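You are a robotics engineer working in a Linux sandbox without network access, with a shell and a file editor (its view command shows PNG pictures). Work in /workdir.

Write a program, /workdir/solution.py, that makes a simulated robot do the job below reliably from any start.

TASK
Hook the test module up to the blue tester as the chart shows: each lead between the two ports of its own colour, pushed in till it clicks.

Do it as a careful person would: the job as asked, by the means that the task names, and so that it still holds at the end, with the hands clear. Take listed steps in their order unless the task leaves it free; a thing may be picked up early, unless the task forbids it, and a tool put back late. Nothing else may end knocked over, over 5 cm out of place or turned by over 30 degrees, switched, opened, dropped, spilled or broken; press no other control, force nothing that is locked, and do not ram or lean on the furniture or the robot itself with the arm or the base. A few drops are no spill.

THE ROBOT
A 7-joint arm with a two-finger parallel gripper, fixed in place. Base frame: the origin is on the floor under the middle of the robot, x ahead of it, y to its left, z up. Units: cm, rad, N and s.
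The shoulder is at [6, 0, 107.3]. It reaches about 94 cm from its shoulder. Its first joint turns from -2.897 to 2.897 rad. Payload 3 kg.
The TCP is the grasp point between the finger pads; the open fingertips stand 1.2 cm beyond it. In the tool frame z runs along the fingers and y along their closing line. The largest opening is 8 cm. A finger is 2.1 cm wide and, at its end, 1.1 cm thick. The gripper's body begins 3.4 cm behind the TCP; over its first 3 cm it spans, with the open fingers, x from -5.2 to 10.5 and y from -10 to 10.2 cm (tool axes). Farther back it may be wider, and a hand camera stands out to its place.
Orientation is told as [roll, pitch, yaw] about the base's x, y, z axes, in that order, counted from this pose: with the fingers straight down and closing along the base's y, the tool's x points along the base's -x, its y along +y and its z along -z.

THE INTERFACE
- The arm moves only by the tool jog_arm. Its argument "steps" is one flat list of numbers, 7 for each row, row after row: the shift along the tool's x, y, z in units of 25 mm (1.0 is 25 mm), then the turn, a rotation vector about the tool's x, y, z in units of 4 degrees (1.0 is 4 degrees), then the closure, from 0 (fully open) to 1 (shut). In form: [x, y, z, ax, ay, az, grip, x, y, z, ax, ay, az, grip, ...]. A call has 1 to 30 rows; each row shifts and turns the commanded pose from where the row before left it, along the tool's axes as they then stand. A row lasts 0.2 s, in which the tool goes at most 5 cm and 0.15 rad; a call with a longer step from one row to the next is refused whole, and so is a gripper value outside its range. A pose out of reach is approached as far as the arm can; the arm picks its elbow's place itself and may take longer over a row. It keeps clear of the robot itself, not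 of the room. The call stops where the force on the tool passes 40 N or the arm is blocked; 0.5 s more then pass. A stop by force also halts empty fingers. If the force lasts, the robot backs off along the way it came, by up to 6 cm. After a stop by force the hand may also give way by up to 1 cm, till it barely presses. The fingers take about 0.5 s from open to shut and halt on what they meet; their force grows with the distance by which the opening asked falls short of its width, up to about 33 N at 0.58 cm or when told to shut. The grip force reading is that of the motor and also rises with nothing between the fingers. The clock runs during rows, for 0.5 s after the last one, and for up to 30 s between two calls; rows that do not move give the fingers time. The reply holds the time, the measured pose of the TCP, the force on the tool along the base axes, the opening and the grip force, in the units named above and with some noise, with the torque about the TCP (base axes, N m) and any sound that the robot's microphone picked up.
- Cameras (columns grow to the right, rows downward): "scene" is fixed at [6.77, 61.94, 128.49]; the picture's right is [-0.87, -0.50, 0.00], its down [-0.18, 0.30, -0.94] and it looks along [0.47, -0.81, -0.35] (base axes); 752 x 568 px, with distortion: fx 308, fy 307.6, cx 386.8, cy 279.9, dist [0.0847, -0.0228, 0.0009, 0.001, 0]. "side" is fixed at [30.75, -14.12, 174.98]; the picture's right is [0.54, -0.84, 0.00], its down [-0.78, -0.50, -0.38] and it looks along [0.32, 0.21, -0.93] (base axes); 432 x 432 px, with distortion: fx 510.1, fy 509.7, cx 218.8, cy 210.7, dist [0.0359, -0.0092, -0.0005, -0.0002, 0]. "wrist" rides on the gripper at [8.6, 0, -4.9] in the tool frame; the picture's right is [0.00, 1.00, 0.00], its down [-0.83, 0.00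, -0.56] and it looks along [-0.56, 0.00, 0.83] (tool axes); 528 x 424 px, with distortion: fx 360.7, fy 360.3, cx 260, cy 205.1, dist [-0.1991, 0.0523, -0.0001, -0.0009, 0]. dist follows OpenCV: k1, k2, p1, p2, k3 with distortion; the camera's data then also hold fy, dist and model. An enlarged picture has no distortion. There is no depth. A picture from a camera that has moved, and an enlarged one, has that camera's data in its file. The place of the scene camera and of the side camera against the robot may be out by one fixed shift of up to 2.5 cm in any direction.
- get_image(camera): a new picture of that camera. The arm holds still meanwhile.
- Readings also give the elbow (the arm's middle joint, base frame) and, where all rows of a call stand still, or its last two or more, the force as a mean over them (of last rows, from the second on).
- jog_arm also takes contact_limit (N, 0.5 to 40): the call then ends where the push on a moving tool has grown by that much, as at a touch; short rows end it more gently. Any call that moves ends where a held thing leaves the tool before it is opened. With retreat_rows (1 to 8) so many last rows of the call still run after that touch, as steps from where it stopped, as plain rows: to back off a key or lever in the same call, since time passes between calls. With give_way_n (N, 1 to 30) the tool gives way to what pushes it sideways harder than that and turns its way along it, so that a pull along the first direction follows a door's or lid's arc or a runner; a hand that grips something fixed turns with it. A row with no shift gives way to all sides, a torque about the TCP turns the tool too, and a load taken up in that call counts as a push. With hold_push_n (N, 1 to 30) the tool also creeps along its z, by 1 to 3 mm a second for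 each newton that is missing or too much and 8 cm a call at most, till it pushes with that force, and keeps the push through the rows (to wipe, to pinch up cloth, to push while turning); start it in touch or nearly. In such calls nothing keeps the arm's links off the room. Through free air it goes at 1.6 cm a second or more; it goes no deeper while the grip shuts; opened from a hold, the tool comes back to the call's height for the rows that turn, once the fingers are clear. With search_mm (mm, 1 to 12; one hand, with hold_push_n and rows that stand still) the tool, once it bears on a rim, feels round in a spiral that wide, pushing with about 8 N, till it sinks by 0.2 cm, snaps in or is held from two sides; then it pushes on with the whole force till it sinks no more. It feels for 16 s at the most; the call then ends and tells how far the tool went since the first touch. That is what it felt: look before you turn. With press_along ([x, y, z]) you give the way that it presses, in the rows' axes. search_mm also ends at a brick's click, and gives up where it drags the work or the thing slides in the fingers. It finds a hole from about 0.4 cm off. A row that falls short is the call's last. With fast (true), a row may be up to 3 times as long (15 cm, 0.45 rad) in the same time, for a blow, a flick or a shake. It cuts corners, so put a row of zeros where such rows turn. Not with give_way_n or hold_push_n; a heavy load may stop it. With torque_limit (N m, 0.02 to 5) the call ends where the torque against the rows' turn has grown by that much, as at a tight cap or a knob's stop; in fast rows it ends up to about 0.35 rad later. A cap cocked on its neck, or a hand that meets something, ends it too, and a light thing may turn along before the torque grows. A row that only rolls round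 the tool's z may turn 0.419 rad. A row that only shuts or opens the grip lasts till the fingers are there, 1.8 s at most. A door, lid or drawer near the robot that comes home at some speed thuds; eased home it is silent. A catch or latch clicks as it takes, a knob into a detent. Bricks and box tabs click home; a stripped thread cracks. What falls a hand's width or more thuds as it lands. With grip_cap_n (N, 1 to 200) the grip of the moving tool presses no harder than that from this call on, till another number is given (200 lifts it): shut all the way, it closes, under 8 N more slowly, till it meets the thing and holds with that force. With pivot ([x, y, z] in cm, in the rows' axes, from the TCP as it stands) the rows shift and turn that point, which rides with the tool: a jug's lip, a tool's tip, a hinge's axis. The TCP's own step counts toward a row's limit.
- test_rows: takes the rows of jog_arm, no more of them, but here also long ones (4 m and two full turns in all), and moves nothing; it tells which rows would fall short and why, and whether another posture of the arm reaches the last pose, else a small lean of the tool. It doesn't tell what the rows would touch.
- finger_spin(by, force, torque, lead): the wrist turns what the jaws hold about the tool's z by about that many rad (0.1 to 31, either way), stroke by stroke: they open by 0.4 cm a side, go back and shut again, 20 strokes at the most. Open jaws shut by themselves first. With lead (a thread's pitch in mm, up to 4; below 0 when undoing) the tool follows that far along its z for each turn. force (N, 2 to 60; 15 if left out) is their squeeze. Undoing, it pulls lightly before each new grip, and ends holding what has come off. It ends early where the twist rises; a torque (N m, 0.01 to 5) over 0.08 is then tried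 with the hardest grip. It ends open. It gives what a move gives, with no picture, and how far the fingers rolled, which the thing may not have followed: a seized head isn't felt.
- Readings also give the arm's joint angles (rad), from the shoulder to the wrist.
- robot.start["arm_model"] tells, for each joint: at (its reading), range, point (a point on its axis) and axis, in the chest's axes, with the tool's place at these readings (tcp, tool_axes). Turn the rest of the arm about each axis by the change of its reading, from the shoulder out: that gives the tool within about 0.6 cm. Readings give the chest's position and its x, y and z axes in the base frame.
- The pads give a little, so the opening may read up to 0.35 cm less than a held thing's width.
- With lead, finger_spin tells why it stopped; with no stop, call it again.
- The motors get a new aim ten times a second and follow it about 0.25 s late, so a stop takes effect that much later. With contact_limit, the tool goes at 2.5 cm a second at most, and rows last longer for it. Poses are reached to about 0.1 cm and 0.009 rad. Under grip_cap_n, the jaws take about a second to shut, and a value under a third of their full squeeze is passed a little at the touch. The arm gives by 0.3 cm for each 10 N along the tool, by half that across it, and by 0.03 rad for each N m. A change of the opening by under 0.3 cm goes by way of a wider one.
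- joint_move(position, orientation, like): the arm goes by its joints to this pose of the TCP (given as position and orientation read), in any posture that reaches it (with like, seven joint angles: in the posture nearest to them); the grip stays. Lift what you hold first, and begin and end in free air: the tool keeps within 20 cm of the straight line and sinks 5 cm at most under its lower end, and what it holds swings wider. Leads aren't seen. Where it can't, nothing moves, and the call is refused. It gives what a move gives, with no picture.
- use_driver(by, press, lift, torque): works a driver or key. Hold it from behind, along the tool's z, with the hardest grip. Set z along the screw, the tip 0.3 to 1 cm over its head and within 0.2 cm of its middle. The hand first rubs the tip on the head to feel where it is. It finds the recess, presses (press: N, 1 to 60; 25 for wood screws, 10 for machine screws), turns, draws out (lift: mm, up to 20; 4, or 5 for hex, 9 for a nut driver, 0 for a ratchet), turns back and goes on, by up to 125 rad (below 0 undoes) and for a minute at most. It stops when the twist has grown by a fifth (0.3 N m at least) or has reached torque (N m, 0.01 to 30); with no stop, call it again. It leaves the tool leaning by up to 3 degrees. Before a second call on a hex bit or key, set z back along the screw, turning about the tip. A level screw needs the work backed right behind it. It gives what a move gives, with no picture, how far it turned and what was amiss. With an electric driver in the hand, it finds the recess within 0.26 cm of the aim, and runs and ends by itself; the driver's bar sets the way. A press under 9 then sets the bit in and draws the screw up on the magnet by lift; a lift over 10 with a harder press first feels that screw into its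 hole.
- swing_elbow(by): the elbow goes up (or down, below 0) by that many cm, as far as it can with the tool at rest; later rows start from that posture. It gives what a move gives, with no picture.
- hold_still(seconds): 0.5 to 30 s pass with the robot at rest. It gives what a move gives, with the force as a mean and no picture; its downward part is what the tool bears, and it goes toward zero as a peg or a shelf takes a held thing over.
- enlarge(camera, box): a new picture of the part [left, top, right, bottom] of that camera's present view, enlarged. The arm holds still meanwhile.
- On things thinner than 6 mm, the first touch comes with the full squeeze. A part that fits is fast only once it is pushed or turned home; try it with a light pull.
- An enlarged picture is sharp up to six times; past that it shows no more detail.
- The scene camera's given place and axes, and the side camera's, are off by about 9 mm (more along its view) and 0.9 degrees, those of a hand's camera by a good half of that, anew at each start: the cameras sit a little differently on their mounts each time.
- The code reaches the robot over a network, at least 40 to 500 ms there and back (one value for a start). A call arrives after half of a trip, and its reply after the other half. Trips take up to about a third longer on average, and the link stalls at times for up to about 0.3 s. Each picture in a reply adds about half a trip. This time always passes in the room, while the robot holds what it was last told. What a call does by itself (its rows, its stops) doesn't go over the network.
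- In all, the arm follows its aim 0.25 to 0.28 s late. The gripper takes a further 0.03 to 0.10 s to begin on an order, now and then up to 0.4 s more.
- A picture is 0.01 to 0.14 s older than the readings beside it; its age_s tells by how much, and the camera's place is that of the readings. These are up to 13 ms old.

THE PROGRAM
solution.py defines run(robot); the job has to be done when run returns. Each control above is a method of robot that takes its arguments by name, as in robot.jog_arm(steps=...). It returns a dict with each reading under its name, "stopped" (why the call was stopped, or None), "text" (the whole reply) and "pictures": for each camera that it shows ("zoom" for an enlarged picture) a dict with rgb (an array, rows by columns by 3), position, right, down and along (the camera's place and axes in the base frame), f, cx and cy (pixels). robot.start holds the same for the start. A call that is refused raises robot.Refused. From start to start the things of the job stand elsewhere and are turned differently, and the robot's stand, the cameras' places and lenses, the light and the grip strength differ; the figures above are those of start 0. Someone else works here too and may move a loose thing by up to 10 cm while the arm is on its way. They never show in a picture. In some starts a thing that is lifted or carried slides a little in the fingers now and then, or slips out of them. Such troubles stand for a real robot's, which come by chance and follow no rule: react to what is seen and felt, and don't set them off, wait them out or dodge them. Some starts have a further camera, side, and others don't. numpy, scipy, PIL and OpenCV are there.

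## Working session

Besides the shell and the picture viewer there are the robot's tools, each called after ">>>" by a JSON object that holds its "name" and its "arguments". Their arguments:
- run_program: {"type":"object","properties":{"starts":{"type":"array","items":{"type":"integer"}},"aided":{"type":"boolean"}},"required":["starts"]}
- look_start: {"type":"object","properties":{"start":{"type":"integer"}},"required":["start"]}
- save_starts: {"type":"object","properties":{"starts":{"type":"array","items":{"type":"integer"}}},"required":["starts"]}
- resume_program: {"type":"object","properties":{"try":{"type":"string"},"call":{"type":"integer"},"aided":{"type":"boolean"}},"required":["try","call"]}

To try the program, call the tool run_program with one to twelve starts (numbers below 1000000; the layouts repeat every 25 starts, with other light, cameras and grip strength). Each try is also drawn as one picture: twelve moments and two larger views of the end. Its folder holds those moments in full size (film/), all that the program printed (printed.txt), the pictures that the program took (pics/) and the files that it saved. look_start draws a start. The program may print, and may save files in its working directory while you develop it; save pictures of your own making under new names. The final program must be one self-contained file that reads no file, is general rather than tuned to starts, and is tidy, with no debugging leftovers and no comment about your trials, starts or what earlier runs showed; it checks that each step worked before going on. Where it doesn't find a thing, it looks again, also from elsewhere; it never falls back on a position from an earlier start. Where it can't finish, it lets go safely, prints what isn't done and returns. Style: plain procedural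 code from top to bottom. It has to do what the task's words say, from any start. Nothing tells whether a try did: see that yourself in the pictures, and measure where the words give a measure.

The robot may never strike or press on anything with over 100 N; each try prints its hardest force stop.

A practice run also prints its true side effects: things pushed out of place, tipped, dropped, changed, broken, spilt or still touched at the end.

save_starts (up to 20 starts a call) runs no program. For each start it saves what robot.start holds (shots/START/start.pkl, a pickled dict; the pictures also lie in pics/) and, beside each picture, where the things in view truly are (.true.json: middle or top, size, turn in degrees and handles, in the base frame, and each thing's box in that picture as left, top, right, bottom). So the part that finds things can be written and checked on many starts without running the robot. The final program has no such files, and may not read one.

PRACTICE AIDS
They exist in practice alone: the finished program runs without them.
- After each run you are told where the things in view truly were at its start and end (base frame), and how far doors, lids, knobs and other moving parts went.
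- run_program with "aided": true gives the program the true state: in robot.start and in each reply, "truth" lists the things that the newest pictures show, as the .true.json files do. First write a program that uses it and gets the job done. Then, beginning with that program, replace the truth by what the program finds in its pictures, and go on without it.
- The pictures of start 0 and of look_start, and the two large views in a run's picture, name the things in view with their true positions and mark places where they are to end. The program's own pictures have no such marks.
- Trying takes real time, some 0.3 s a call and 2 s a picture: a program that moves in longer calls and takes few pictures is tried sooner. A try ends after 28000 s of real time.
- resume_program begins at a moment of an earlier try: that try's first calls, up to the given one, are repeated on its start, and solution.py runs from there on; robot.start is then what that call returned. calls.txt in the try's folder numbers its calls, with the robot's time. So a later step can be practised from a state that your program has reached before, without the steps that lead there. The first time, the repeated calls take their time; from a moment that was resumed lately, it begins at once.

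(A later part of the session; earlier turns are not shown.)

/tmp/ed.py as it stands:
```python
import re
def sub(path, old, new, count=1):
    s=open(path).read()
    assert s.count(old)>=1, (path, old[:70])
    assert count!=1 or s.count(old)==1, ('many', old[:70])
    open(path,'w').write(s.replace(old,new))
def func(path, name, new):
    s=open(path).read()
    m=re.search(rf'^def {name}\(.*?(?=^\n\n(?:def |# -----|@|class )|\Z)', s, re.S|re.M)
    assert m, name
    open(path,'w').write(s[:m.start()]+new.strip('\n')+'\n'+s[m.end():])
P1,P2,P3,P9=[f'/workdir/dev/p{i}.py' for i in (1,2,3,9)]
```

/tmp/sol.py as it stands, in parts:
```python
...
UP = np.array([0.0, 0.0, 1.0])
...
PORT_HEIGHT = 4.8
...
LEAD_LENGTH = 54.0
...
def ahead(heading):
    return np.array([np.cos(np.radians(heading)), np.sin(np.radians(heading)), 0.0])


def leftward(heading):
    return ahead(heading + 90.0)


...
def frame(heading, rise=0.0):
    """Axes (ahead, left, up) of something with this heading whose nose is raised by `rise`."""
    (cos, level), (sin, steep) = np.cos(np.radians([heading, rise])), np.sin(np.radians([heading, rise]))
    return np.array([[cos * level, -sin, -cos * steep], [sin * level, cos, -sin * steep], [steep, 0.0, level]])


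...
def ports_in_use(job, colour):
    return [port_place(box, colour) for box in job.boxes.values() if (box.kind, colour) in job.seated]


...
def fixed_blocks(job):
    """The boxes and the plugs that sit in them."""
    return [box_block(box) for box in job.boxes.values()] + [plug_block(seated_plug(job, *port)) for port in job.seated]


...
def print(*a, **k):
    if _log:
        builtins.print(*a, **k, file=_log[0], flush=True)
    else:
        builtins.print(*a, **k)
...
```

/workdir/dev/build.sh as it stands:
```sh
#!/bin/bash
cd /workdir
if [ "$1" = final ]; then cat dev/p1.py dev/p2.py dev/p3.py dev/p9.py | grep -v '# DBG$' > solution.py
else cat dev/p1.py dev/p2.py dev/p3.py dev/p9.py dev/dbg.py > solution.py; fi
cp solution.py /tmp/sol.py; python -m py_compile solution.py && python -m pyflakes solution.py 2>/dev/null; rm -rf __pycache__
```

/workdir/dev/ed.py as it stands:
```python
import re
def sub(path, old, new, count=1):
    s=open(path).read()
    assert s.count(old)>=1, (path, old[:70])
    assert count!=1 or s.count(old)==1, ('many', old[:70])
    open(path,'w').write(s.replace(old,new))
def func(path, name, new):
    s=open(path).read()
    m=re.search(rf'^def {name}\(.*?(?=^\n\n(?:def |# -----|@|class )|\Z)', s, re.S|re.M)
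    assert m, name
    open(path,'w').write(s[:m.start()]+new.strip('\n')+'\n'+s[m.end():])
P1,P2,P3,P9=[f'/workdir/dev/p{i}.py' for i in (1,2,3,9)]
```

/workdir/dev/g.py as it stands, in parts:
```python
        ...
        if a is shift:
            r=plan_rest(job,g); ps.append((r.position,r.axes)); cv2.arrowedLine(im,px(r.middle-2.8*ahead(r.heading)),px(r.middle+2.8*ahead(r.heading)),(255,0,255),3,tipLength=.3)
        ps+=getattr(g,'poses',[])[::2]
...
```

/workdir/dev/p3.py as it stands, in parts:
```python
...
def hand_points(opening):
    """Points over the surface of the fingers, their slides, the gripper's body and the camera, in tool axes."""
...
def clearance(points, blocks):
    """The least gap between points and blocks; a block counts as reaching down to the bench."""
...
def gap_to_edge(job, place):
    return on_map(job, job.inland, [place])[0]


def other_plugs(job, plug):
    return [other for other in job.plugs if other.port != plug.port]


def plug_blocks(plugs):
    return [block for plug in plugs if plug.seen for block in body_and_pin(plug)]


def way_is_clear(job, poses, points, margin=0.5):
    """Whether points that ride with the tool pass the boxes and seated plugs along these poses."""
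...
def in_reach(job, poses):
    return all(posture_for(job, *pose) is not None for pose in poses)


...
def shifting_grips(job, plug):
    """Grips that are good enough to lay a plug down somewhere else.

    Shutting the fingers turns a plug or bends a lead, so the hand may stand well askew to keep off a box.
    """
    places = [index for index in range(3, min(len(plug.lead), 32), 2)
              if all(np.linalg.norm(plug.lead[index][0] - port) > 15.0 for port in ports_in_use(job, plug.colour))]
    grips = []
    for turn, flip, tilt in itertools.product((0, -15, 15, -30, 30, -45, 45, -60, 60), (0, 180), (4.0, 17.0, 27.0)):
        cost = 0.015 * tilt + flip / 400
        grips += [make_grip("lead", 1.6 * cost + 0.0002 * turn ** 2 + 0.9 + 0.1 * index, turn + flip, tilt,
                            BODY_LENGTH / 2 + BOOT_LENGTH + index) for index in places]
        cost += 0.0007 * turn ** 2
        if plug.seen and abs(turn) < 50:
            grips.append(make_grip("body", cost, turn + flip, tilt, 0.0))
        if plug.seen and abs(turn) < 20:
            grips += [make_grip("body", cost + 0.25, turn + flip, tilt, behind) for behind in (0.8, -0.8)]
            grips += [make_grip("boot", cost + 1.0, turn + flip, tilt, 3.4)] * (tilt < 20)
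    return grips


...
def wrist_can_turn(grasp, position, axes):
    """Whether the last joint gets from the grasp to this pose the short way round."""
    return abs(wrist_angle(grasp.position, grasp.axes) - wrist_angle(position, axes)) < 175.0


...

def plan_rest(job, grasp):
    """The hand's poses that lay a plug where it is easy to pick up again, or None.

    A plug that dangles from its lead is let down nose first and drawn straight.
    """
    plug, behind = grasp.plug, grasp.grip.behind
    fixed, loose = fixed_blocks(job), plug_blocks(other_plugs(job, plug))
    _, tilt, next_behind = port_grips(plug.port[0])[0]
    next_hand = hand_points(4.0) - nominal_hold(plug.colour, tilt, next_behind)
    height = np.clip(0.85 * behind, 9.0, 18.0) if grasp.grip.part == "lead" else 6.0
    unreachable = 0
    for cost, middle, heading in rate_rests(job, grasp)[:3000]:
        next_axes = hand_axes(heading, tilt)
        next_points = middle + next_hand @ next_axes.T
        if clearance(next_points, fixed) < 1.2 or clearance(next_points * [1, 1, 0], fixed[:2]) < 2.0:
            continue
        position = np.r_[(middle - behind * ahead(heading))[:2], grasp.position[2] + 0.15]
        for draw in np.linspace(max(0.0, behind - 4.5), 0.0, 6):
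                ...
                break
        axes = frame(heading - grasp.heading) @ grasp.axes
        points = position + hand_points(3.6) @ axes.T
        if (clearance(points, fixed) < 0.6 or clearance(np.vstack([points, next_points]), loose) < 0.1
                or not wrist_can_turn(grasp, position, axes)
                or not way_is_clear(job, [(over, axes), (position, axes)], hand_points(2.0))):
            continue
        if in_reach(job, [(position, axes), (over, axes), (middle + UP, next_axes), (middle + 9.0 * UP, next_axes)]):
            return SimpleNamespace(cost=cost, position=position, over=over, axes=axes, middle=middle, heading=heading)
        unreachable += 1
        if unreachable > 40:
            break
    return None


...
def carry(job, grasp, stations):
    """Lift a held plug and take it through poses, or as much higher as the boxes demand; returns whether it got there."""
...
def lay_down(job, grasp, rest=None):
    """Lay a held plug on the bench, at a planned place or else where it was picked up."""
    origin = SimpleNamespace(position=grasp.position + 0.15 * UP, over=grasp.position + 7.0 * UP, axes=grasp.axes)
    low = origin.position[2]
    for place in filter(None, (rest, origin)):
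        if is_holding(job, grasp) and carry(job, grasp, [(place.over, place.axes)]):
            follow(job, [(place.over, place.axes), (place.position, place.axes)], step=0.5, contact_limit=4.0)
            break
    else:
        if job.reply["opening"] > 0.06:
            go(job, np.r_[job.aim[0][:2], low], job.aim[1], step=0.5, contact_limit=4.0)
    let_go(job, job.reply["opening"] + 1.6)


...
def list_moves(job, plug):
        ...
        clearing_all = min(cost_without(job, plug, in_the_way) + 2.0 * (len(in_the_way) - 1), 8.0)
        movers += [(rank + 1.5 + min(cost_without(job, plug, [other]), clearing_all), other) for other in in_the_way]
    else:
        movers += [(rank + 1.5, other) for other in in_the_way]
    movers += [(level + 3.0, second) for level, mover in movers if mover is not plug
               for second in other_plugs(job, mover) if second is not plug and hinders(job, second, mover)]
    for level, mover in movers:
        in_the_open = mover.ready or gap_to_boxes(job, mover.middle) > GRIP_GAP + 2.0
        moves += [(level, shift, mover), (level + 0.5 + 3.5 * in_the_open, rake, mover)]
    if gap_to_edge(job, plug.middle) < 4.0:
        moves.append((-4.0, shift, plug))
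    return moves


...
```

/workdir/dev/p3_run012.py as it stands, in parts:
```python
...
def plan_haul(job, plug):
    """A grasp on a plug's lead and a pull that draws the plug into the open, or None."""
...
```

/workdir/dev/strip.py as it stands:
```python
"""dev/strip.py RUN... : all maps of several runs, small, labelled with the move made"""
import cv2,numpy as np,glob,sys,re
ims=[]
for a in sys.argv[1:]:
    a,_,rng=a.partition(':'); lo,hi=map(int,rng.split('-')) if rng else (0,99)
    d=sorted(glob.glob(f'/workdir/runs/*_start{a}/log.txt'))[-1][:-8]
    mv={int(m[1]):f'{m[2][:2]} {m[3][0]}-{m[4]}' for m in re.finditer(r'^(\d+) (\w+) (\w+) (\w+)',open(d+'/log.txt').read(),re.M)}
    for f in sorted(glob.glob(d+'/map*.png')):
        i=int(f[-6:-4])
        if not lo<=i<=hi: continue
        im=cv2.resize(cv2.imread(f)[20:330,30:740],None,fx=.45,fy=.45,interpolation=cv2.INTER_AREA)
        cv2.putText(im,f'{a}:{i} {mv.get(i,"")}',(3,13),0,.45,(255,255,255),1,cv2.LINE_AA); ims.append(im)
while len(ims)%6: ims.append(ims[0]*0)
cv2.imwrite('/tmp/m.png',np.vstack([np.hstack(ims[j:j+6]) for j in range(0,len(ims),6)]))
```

View /tmp/m.png

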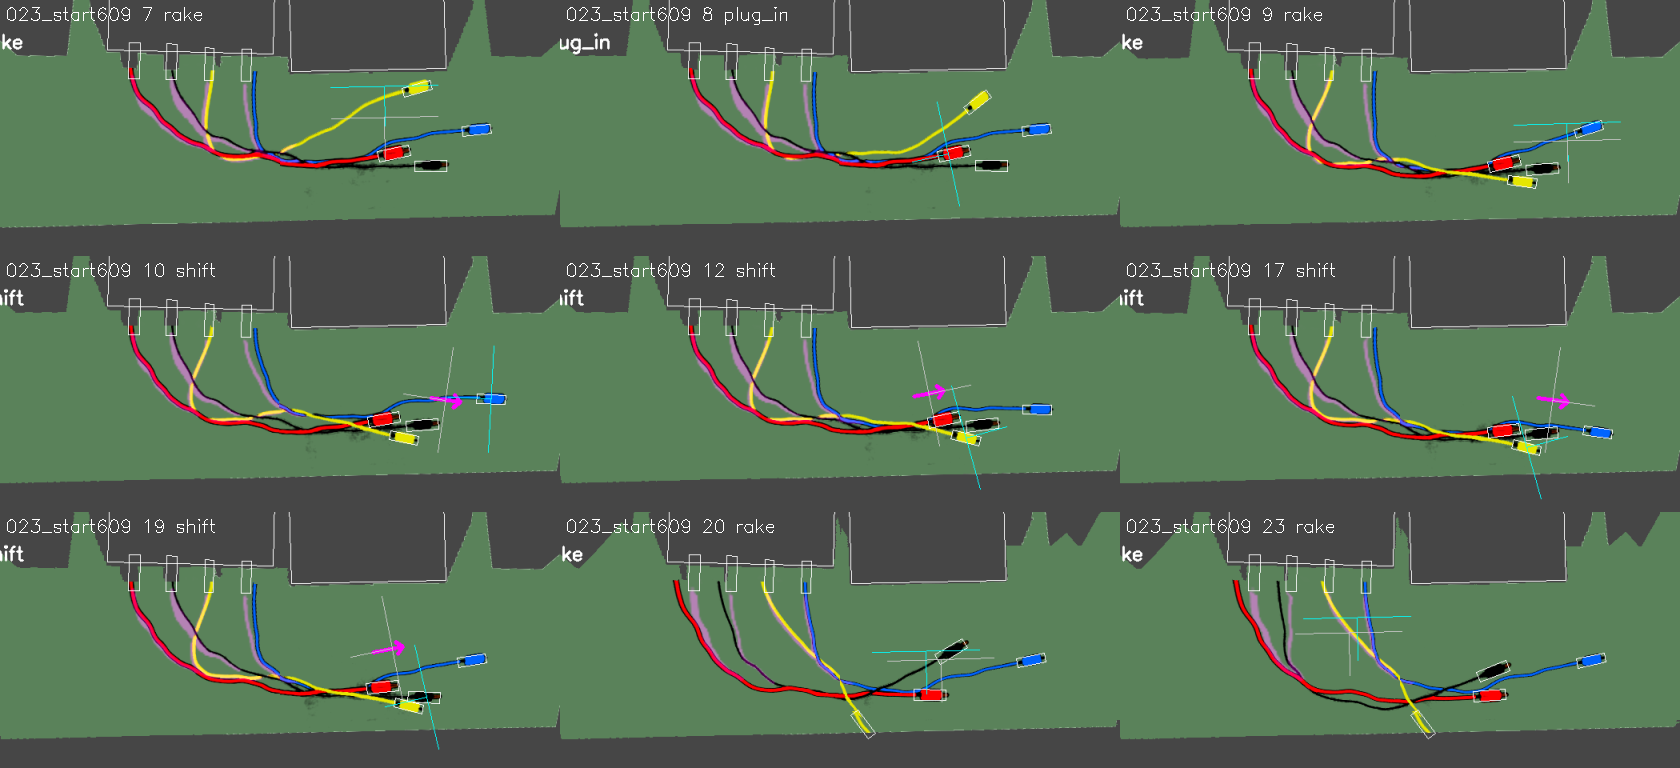

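```bash
cd /workdir; awk '/^(9|1[0-9]) /{p=1} /^20 /{p=0} p' runs/023_start609/log.txt | cut -c1-230; awk '/^30 /{p=1} /^34 /{p=0} p' runs/023_start609/log.txt | cut -c1-230
```

```text
9 shift tester blue t 569.8 4 / 4
  look q1.00 d[-0.02  0.02 -0.01] h-1.3 r-0.1
  look q1.00 d[ 0.09  0.01 -0.07] h-1.1 r-2.2
  grip 1.55 [0.03 0.04 0.01] F[-0.3, 0.2, 0.4] c4.4 body0 turn 0 tilt 4.0 op 3.5 cov False
  carry h0.0 True None 1.55 F[-0.3, 0.1, 0.5] q[ 0.4  0.5 -0.2  2.1  0.   0.5  1.3]
   pl t-red 0.0+20.8   sh t-red 2.1+20.7   pl t-black 4.0+10.3   ra t-red 6.0+8.1   sh t-black 6.5+10.2   sh t-yellow 8.5+4.4   sh t-blue 8.5+0.2
10 shift tester blue t 620.8 4 / 4
  look q1.00 d[ 0.02  0.02 -0.01] h-0.7 r-0.1
  look q1.00 d[ 0.13  0.02 -0.1 ] h-0.7 r-2.6
  grip 1.56 [ 0.01 -0.03 -0.01] F[-0.2, 0.5, 1.1] c0.1 body0 turn 0 tilt 4.0 op 3.5 cov False
  carry h0.0 True None 1.56 F[-0.5, 0.1, -0.5] q[ 0.5  0.5 -0.1  2.2 -0.1  0.4  1.5]
   pl t-red 0.0+20.5   sh t-red 2.1+20.5   pl t-black 4.0+11.3   ra t-red 6.0+8.2   sh t-black 6.5+10.7   sh t-yellow 8.5+4.8   ra t-black 10.5+6.4   ra t-blue 10.5+1.0   sh t-blue 11.5+5.8
11 rake tester blue t 674.5 4 / 4
  rake down [ 0.03 -0.04  0.02] False 5 [-2. -2.  0.]
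  rake end [-0.02 -0.06  0.  ] False [-0.2, -0.6, 0.6]
   pl t-red 0.0+20.6   sh t-red 2.1+20.4   pl t-black 4.0+12.4   ra t-red 6.0+8.0   sh t-black 6.5+11.7   sh t-yellow 8.5+4.5   ra t-black 10.5+6.3   sh t-blue 11.5+6.0   ra t-yellow 12.5+5.5   ra t-blue 12.5+1.3
12 shift tester yellow t 710.8 4 / 4
  look q0.93 d[-0.16 -0.05 -0.  ] h2.0 r-0.0
  look q0.92 d[-0.17 -0.07 -0.05] h1.6 r-1.0
  touch [ 0.03 -0.04  0.83] [0.0, 0.0, 3.1] 195 4.0 4.1
   pl t-red 0.0+20.6   sh t-red 2.1+20.4   pl t-black 4.0+11.6   ra t-red 6.0+7.9   sh t-black 6.5+10.8   ra t-black 10.5+6.3   sh t-yellow 11.5+4.4   sh t-blue 11.5+5.9   ra t-yellow 12.5+5.6   ra t-blue 12.5+1.2
13 rake tester blue t 754.1 4 / 4
  rake down [ 0.02 -0.04  0.01] False 5 [-2. -2.  0.]
  rake end [ 0.09 -0.01  0.1 ] False [-0.2, 1.0, -0.2]
   pl t-red 0.0+20.4   sh t-red 2.1+20.2   pl t-black 4.0+12.4   ra t-red 6.0+7.6   sh t-black 6.5+11.8   ra t-black 10.5+6.0   sh t-yellow 11.5+3.3   sh t-blue 11.5+5.3   ra t-yellow 12.5+5.3
14 rake tester red t 790.0 4 / 4
  rake down [ 0.16 -0.02  0.02] False 5 [-2. -2.  0.]
  rake end [ 0.17 -0.01  0.06] False [-0.2, 0.2, 0.0]
   pl t-red 0.0+20.0   sh t-red 2.1+20.1   pl t-black 4.0+inf   sh t-black 6.5+21.0   ra t-red 8.0+13.4   ra t-black 10.5+15.2   sh t-yellow 11.5+inf   sh t-blue 11.5+8.7   ra t-yellow 12.5+13.5   pl t-blue 14.0+8.8   ra t-blue 15
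15 rake tester blue t 824.8 4 / 4
  rake down [0.16 0.04 0.08] False 5 [-2. -2.  0.]
  rake end [0.16 0.02 0.12] False [-0.4, 0.6, 0.4]
   pl t-red 0.0+19.9   sh t-red 2.1+20.0   pl t-black 4.0+inf   sh t-black 6.5+20.7   ra t-red 8.0+12.6   ra t-black 10.5+15.8   sh t-yellow 11.5+inf   sh t-blue 11.5+16.3   ra t-yellow 12.5+13.7   pl t-blue 14.0+17.3   ra t-blue 
16 plug_in tester red t 856.7 4 / 4
  look q1.00 d[-0.01  0.04  0.  ] h-1.4 r-0.0
  look q1.00 d[-0.03  0.04  0.05] h-1.8 r-1.7
  grip 2.24 [ 0.02 -0.01  0.02] F[-0.8, 0.8, 1.3] c1.6 body1 turn 0 tilt 30.0 op 3.8 cov False
   pl t-red 2.0+18.4   sh t-red 2.1+17.8   pl t-black 4.0+inf   sh t-black 6.5+10.5   ra t-red 8.0+13.3   ra t-black 10.5+15.5   sh t-yellow 11.5+3.7   sh t-blue 11.5+7.1   ra t-yellow 12.5+10.9   pl t-blue 14.0+7.9
17 shift tester yellow t 900.8 4 / 4
  look q0.93 d[-0.11 -0.   -0.  ] h0.9 r0.0
  look q0.93 d[-0.13 -0.02 -0.05] h1.5 r0.7
  grip 2.32 [-0.09  0.05  0.12] F[0.1, -0.1, 2.9] c3.3 body0 turn 210 tilt 4.0 op 5.0 cov False
   pl t-red 2.0+18.1   sh t-red 2.1+17.4   pl t-black 4.0+inf   sh t-black 6.5+9.9   ra t-red 8.0+13.4   ra t-black 10.5+16.6   sh t-blue 11.5+4.4   ra t-yellow 12.5+9.5   pl t-blue 14.0+4.4   sh t-yellow 15.5+3.5
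18 shift tester blue t 947.3 4 / 4
  look q1.00 d[ 0.   -0.02 -0.01] h-0.9 r-0.1
  look q1.00 d[ 0.13 -0.03 -0.1 ] h-0.9 r-2.6
  grip 1.56 [ 0.09 -0.02  0.04] F[0.4, 0.0, 0.3] c4.4 body0 turn 0 tilt 4.0 op 3.5 cov False
  carry h0.0 True None 1.56 F[-0.6, -0.2, 0.3] q[ 0.4  0.5 -0.   2.2 -0.1  0.4  1.4]
   pl t-red 2.0+18.0   sh t-red 2.1+17.3   pl t-black 4.0+inf   sh t-black 6.5+9.3   ra t-red 8.0+13.7   ra t-black 10.5+14.8   ra t-yellow 12.5+10.9   pl t-blue 14.0+7.3   sh t-blue 15.5+7.6   sh t-yellow 15.5+3.3
19 shift tester black t 999.7 4 / 4
  look q0.85 d[-0.07  0.04 -0.  ] h1.6 r-0.0
  look q0.87 d[ 0.02  0.04 -0.04] h2.4 r-2.2
  grip 1.91 [-0.03 -0.05  0.09] F[-0.1, -0.4, -0.3] c8.9 body-1 turn 15 tilt 4.0 op 4.4 cov False
  carry h0.0 True None 1.91 F[0.3, -0.5, -0.6] q[ 0.6  0.4 -0.   2.3 -0.1  0.4  1.3]
   sh t-red -1.4+9.3   sh t-black 0.5+4.4   pl t-red 2.0+8.9   ra t-black 2.5+1.9   ra t-yellow 3.0+4.6   pl t-black 4.0+4.0
30 shift tester yellow t 1798.8 0 / 1
  grip 0.35 [-0.02  0.03 -0.01] F[0.6, 0.4, 0.1] c6.2 lead18 turn 195 tilt 27.0 op 2.4 cov False
  carry h0.0 False stopped in row 6: the force on the tool changed by as much a 0.35 F[0.4, 2.6, -1.3] q[ 1.   0.4  0.2  2.2  1.1  0.2 -1.7]
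  carry h0.0 True None 0.35 F[1.1, 1.2, 0.0] q[ 0.9  0.5  0.3  2.2  1.1  0.1 -1.7]
   sh t-yellow -1.0+4.4
31 shift tester yellow t 1870.4 0 / 1
  grip 0.36 [-0.09  0.01  0.1 ] F[-0.8, 0.4, 1.1] c4.4 lead18 turn 180 tilt 17.0 op 2.7 cov False
  carry h0.0 False stopped in row 6: the force on the tool changed by as much a 0.36 F[1.1, 1.8, -2.2] q[ 1.   0.5  0.1  2.2  0.3  0.2 -0.8]
  carry h0.0 False stopped in row 3: the force on the tool changed by as much a 0.36 F[0.6, 2.7, -2.2] q[ 1.   0.5  0.1  2.2  0.3  0.2 -0.7]
   sh t-yellow 2.4+3.6   ra t-yellow 4.4+3.9
32 shift tester yellow t 1935.3 0 / 1
  grip 0.38 [-0.02 -0.03 -0.03] F[-0.4, -0.9, 0.1] c3.6 lead6 turn -15 tilt 27.0 op 3.3 cov False
  carry h0.0 True None 0.38 F[3.1, -0.7, -1.1] q[ 1.3  0.6  0.1  2.   0.8  0.5 -1.8]
   ra t-yellow 4.4+3.9   sh t-yellow 6.8+1.8
33 rake tester yellow t 2016.4 0 / 1
  rake down [ 0.01 -0.12  0.01] False 5 [ 1. -3.  0.]
  rake end [ 0.05 -0.08  0.02] False [0.1, 1.3, 0.4]
   ra t-yellow 6.7+4.2   sh t-yellow 6.8+1.8
```

```bash
cd /workdir; cp dev/p3.py dev/p3_prehaul.py; cat > /tmp/e8.py <<'EOF'
import sys; sys.path.insert(0,'/tmp')
from ed import *
sub(P3,'''def other_plugs(job, plug):''','''def hangs_over_edge(job, plug):
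    return not plug.seen and gap_to_edge(job, plug.middle) < 4.0


def other_plugs(job, plug):''')
sub(P3,'''    places = [index for index in range(3, min(len(plug.lead), 32), 2)
              if all(np.linalg.norm(plug.lead[index][0] - port) > 15.0 for port in ports_in_use(job, plug.colour))]
''','''    places = [index for index in (range(7) if hangs_over_edge(job, plug) else range(3, 32, 2)) if index < len(plug.lead)
              and all(np.linalg.norm(plug.lead[index][0] - port) > 15.0 for port in ports_in_use(job, plug.colour))]
''')
sub(P3,'''def plan_rest(job, grasp):''','''def plan_haul(job, grasp):
    """The hand's poses that draw a plug up over the edge of the bench by its lead and lay that down, or None.

    The hand stays nearer to the lead's other end than it was, so as not to pull that out of its port.
    """
    plug = grasp.plug
    root = plug.lead[-5:][0][0] + PORT_HEIGHT * UP
    span = np.linalg.norm(grasp.position - root)
    side = np.sign((job.boxes[plug.port[0]].middle - job.centre) @ leftward(job.heading))

    def cost_of(top):
        trailing = np.sqrt(max(0.0, (LEAD_LENGTH + 6.0 - span) ** 2 - (top[2] - job.bench) ** 2))
        landing = gap_to_edge(job, grasp.position) + (top - grasp.position) @ ahead(job.heading) - trailing
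        return abs(landing - 14.0) + 0.1 * np.linalg.norm(top - grasp.position)

    tops = [root + (span - 4.0) * frame(job.heading + side * swing, rise)[:, 0]
            for swing in range(0, 166, 15) for rise in range(20, 81, 10)]
    lifted, loose = (grasp.position + 9.0 * UP, grasp.axes), plug_blocks(other_plugs(job, plug))
    for top, swing, less in itertools.product(sorted(tops, key=cost_of)[:8], (100, 110, 120, 130), (4.0, 8.0)):
        position = np.r_[(root + (span - less) * ahead(job.heading + side * swing))[:2], grasp.position[2] + 0.15]
        axes = frame(job.heading + side * 90.0 - grasp.heading) @ grasp.axes
        poses = [lifted, (top, grasp.axes), (position + 10.0 * UP, axes), (position, axes)]
        if (clearance(position + hand_points(2.0) @ axes.T, loose) > 0.1 and wrist_can_turn(grasp, position, axes)
                and way_is_clear(job, poses, hand_points(2.0)) and in_reach(job, poses)):
            return SimpleNamespace(cost=cost_of(top), via=[poses[1]], over=poses[2][0], position=position, axes=axes)
    return None


def plan_rest(job, grasp):''')
sub(P3,'''    plug, behind = grasp.plug, grasp.grip.behind
    fixed, loose = fixed_blocks(job), plug_blocks(other_plugs(job, plug))
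    _, tilt, next_behind''','''    plug, behind = grasp.plug, grasp.grip.behind
    if hangs_over_edge(job, plug):
        return plan_haul(job, grasp)
    fixed, loose = fixed_blocks(job), plug_blocks(other_plugs(job, plug))
    _, tilt, next_behind''')
sub(P3,'''            return SimpleNamespace(cost=cost, position=position, over=over, axes=axes, middle=middle, heading=heading)
''','''            return SimpleNamespace(cost=cost, via=[], over=over, position=position, axes=axes,
                                   middle=middle, heading=heading,  # DBG
                                   )
''')
sub(P3,'''    origin = SimpleNamespace(position=grasp.position + 0.15 * UP, over=grasp.position + 7.0 * UP, axes=grasp.axes)
''','''    origin = SimpleNamespace(via=[], over=grasp.position + 7.0 * UP, position=grasp.position + 0.15 * UP, axes=grasp.axes)
''')
sub(P3,'''carry(job, grasp, [(place.over, place.axes)]):''','''carry(job, grasp, place.via + [(place.over, place.axes)]):''')
sub(P3,'''        moves += [(level, shift, mover), (level + 0.5 + 3.5 * in_the_open, rake, mover)]
''','''        moves.append((level, shift, mover))
        if not hangs_over_edge(job, mover):
            moves.append((level + 0.5 + 3.5 * in_the_open, rake, mover))
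''')
sub(P3,'''        moves.append((-4.0, shift, plug))
''','''        moves.append((-4.0 if plug.seen else -12.0, shift, plug))
''')
EOF
python /tmp/e8.py; dev/build.sh
python - <<'EOF'
s=open('/tmp/g.py').read()
s=s.replace("ps.append((r.position,r.axes)); cv2.arrowedLine","ps.append((r.position,r.axes)); ps+=r.via; print('  via',[(v[0]-job.centre)@frame(job.heading) for v in r.via]) if r.via else cv2.arrowedLine")
open('/tmp/g.py','w').write(s)
EOF
grep -c . runs/020_start410/log.txt; grep '^[0-9]* ' runs/020_start410/log.txt | tr '\n' ';' | cut -c1-1500; echo;  grep '^[0-9]* ' runs/021_start513/log.txt | tr '\n' ';' | cut -c1-1500
```

```text
235
   sh m-blue 0.0+3.8   ra m-blue 0.5+2.5   sh m-black 1.5+3.6   sh m-red 1.5+0.8   ra m-black 2.0+5.6;0 shift module red t 57.4 8 / 8;  look q1.00 d[ 0.04  0.02 -0.  ] h2.9 r-0.1;  look q1.00 d[ 0.1   0.02 -0.07] h2.9 r-1.7;  grip 1.93 [ 0.08 -0.02  0.01] F[-0.5, 0.3, 0.4] c0.1 body0 turn 0 tilt 4.0 op 3.8 cov False;  carry h0.0 True None 1.92 F[0.4, -0.5, -0.8] q[ 1.7  0.8  0.   1.5  0.   0.7 -0.6];   sh m-blue 0.0+3.7   ra m-blue 0.5+1.9   sh m-black 1.5+3.3   sh m-yellow 1.5+1.1   ra m-black 2.0+4.8;1 rake module blue t 115.5 8 / 8;  rake down [-0.1   0.07  0.  ] False 14 [-3. -1. -0.];  rake end [-0.13  0.16 -0.01] False [-0.3, 0.3, -0.3];   sh m-blue 0.0+3.8   sh m-black 1.5+3.9   sh m-yellow 1.5+1.2   ra m-black 2.0+5.0   ra m-blue 2.5+3.6;2 shift module yellow t 154.0 8 / 8;  look q1.00 d[-0.03  0.08 -0.  ] h0.2 r-0.0;  look q1.00 d[ 0.04  0.08 -0.06] h0.6 r-1.9;  grip 1.56 [-0.11  0.    0.04] F[1.0, 0.2, 0.5] c0.2 body0 turn 15 tilt 4.0 op 4.1 cov False;  carry h0.0 True None 1.56 F[0.6, 0.0, 0.3] q[ 1.6  0.8 -0.   1.6  0.1  0.7 -0.7];   sh m-blue 0.0+2.9   sh m-black 1.5+3.1   ra m-black 2.0+1.4   ra m-blue 2.5+1.8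;3 shift module blue t 208.3 8 / 8;  look q0.95 d[ 0.05 -0.03 -0.01] h2.7 r-0.1;  look q1.00 d[ 0.18 -0.09 -0.11] h0.7 r-1.5;  grip 1.55 [ 0.06 -0.05  0.38] F[0.2, -0.5, 4.9] c1.9 body0 turn -45 tilt 27.0 op 6.3 cov False;  carry h0.0 True None 1.55 F[0.2, 0.3, -0.5] q[ 0.9  0.8  0.6  2.  -0.2  0.2 -0.7];   pl m-blue 0.0+1.4;4 plug_in module blue t 264.4 8 

   sh t-blue 1.5+10.5   sh m-red 1.5+2.9   sh t-yellow 1.5+5.4   ra t-blue 2.0+1.4   ra m-red 2.0+3.1   ra t-yellow 2.0+2.4   sh m-yellow 3.0+3.2;0 rake tester blue t 51.6 8 / 8;  rake down [-0.1  -0.02 -0.06] False 14 [-4. -5. -0.];  rake end [-0.07 -0.05 -0.14] False [0.8, 0.5, -0.1];   sh t-yellow 1.5+4.5   sh m-red 1.5+3.0   ra t-yellow 2.0+2.0   ra m-red 2.0+2.9   sh t-blue 3.0+3.8   sh m-yellow 3.0+3.2   ra m-yellow 3.5+7.4;1 rake tester yellow t 92.5 8 / 8;  rake down [-0.12 -0.   -0.08] False 14 [-1. -3. -0.];  rake end [-0.2   0.04  0.  ] False [-1.0, 0.0, -0.3];   sh m-red 1.5+2.9   sh t-yellow 1.5+4.2   ra m-red 2.0+3.0   sh m-yellow 3.0+3.2   sh t-blue 3.0+3.8   ra m-yellow 3.5+7.3   ra t-yellow 4.0+2.4;2 shift module red t 135.5 8 / 8;  grip 0.51 [-0.05  0.01  0.03] F[-0.4, 0.9, -0.4] c2.9 lead16 turn -15 tilt 4.0 op 3.3 cov False;  carry h0.0 True None 0.51 F[-0.2, 0.4, -0.9] q[ 1.3  0.3  0.2  2.3 -0.   0.5 -0.8];   sh t-yellow 1.5+4.2   sh t-blue 3.0+2.9   ra t-yellow 4.0+2.2;3 shift tester yellow t 194.6 8 / 8;  look q1.00 d[-0.09 -0.06 -0.01] h-0.3 r-0.1;  look q1.00 d[-0.04 -0.03 -0.07] h0.9 r-1.6;  grip 1.54 [-0.  -0.   0.1] F[0.3, -0.3, 3.5] c2.0 body0 turn 45 tilt 27.0 op 6.3 cov False;  SHORT [-3.3 -0.8  0. ] 0.56 [-0.602  1.719  1.431  2.393 -2.182  1.827  2.073];  carry again [43. 34. 80.] None;  SHORT [-3.4 -0.7 -0.1] 0.56 [-0.606  1.716  1.433  2.395 -2.18   1.826  2.072];  carry h0.0 False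 None 1.53 F[0.9, -0.4, 0.4] q[-0.6  1.7  1.4  2.4 -2.2  1.8 
```

```bash
cd /workdir; python dev/strip.py 410 513; for r in 020_start410 021_start513; do grep -c '^[0-9]' runs/$r/log.txt; done
```

```text
44
29
```

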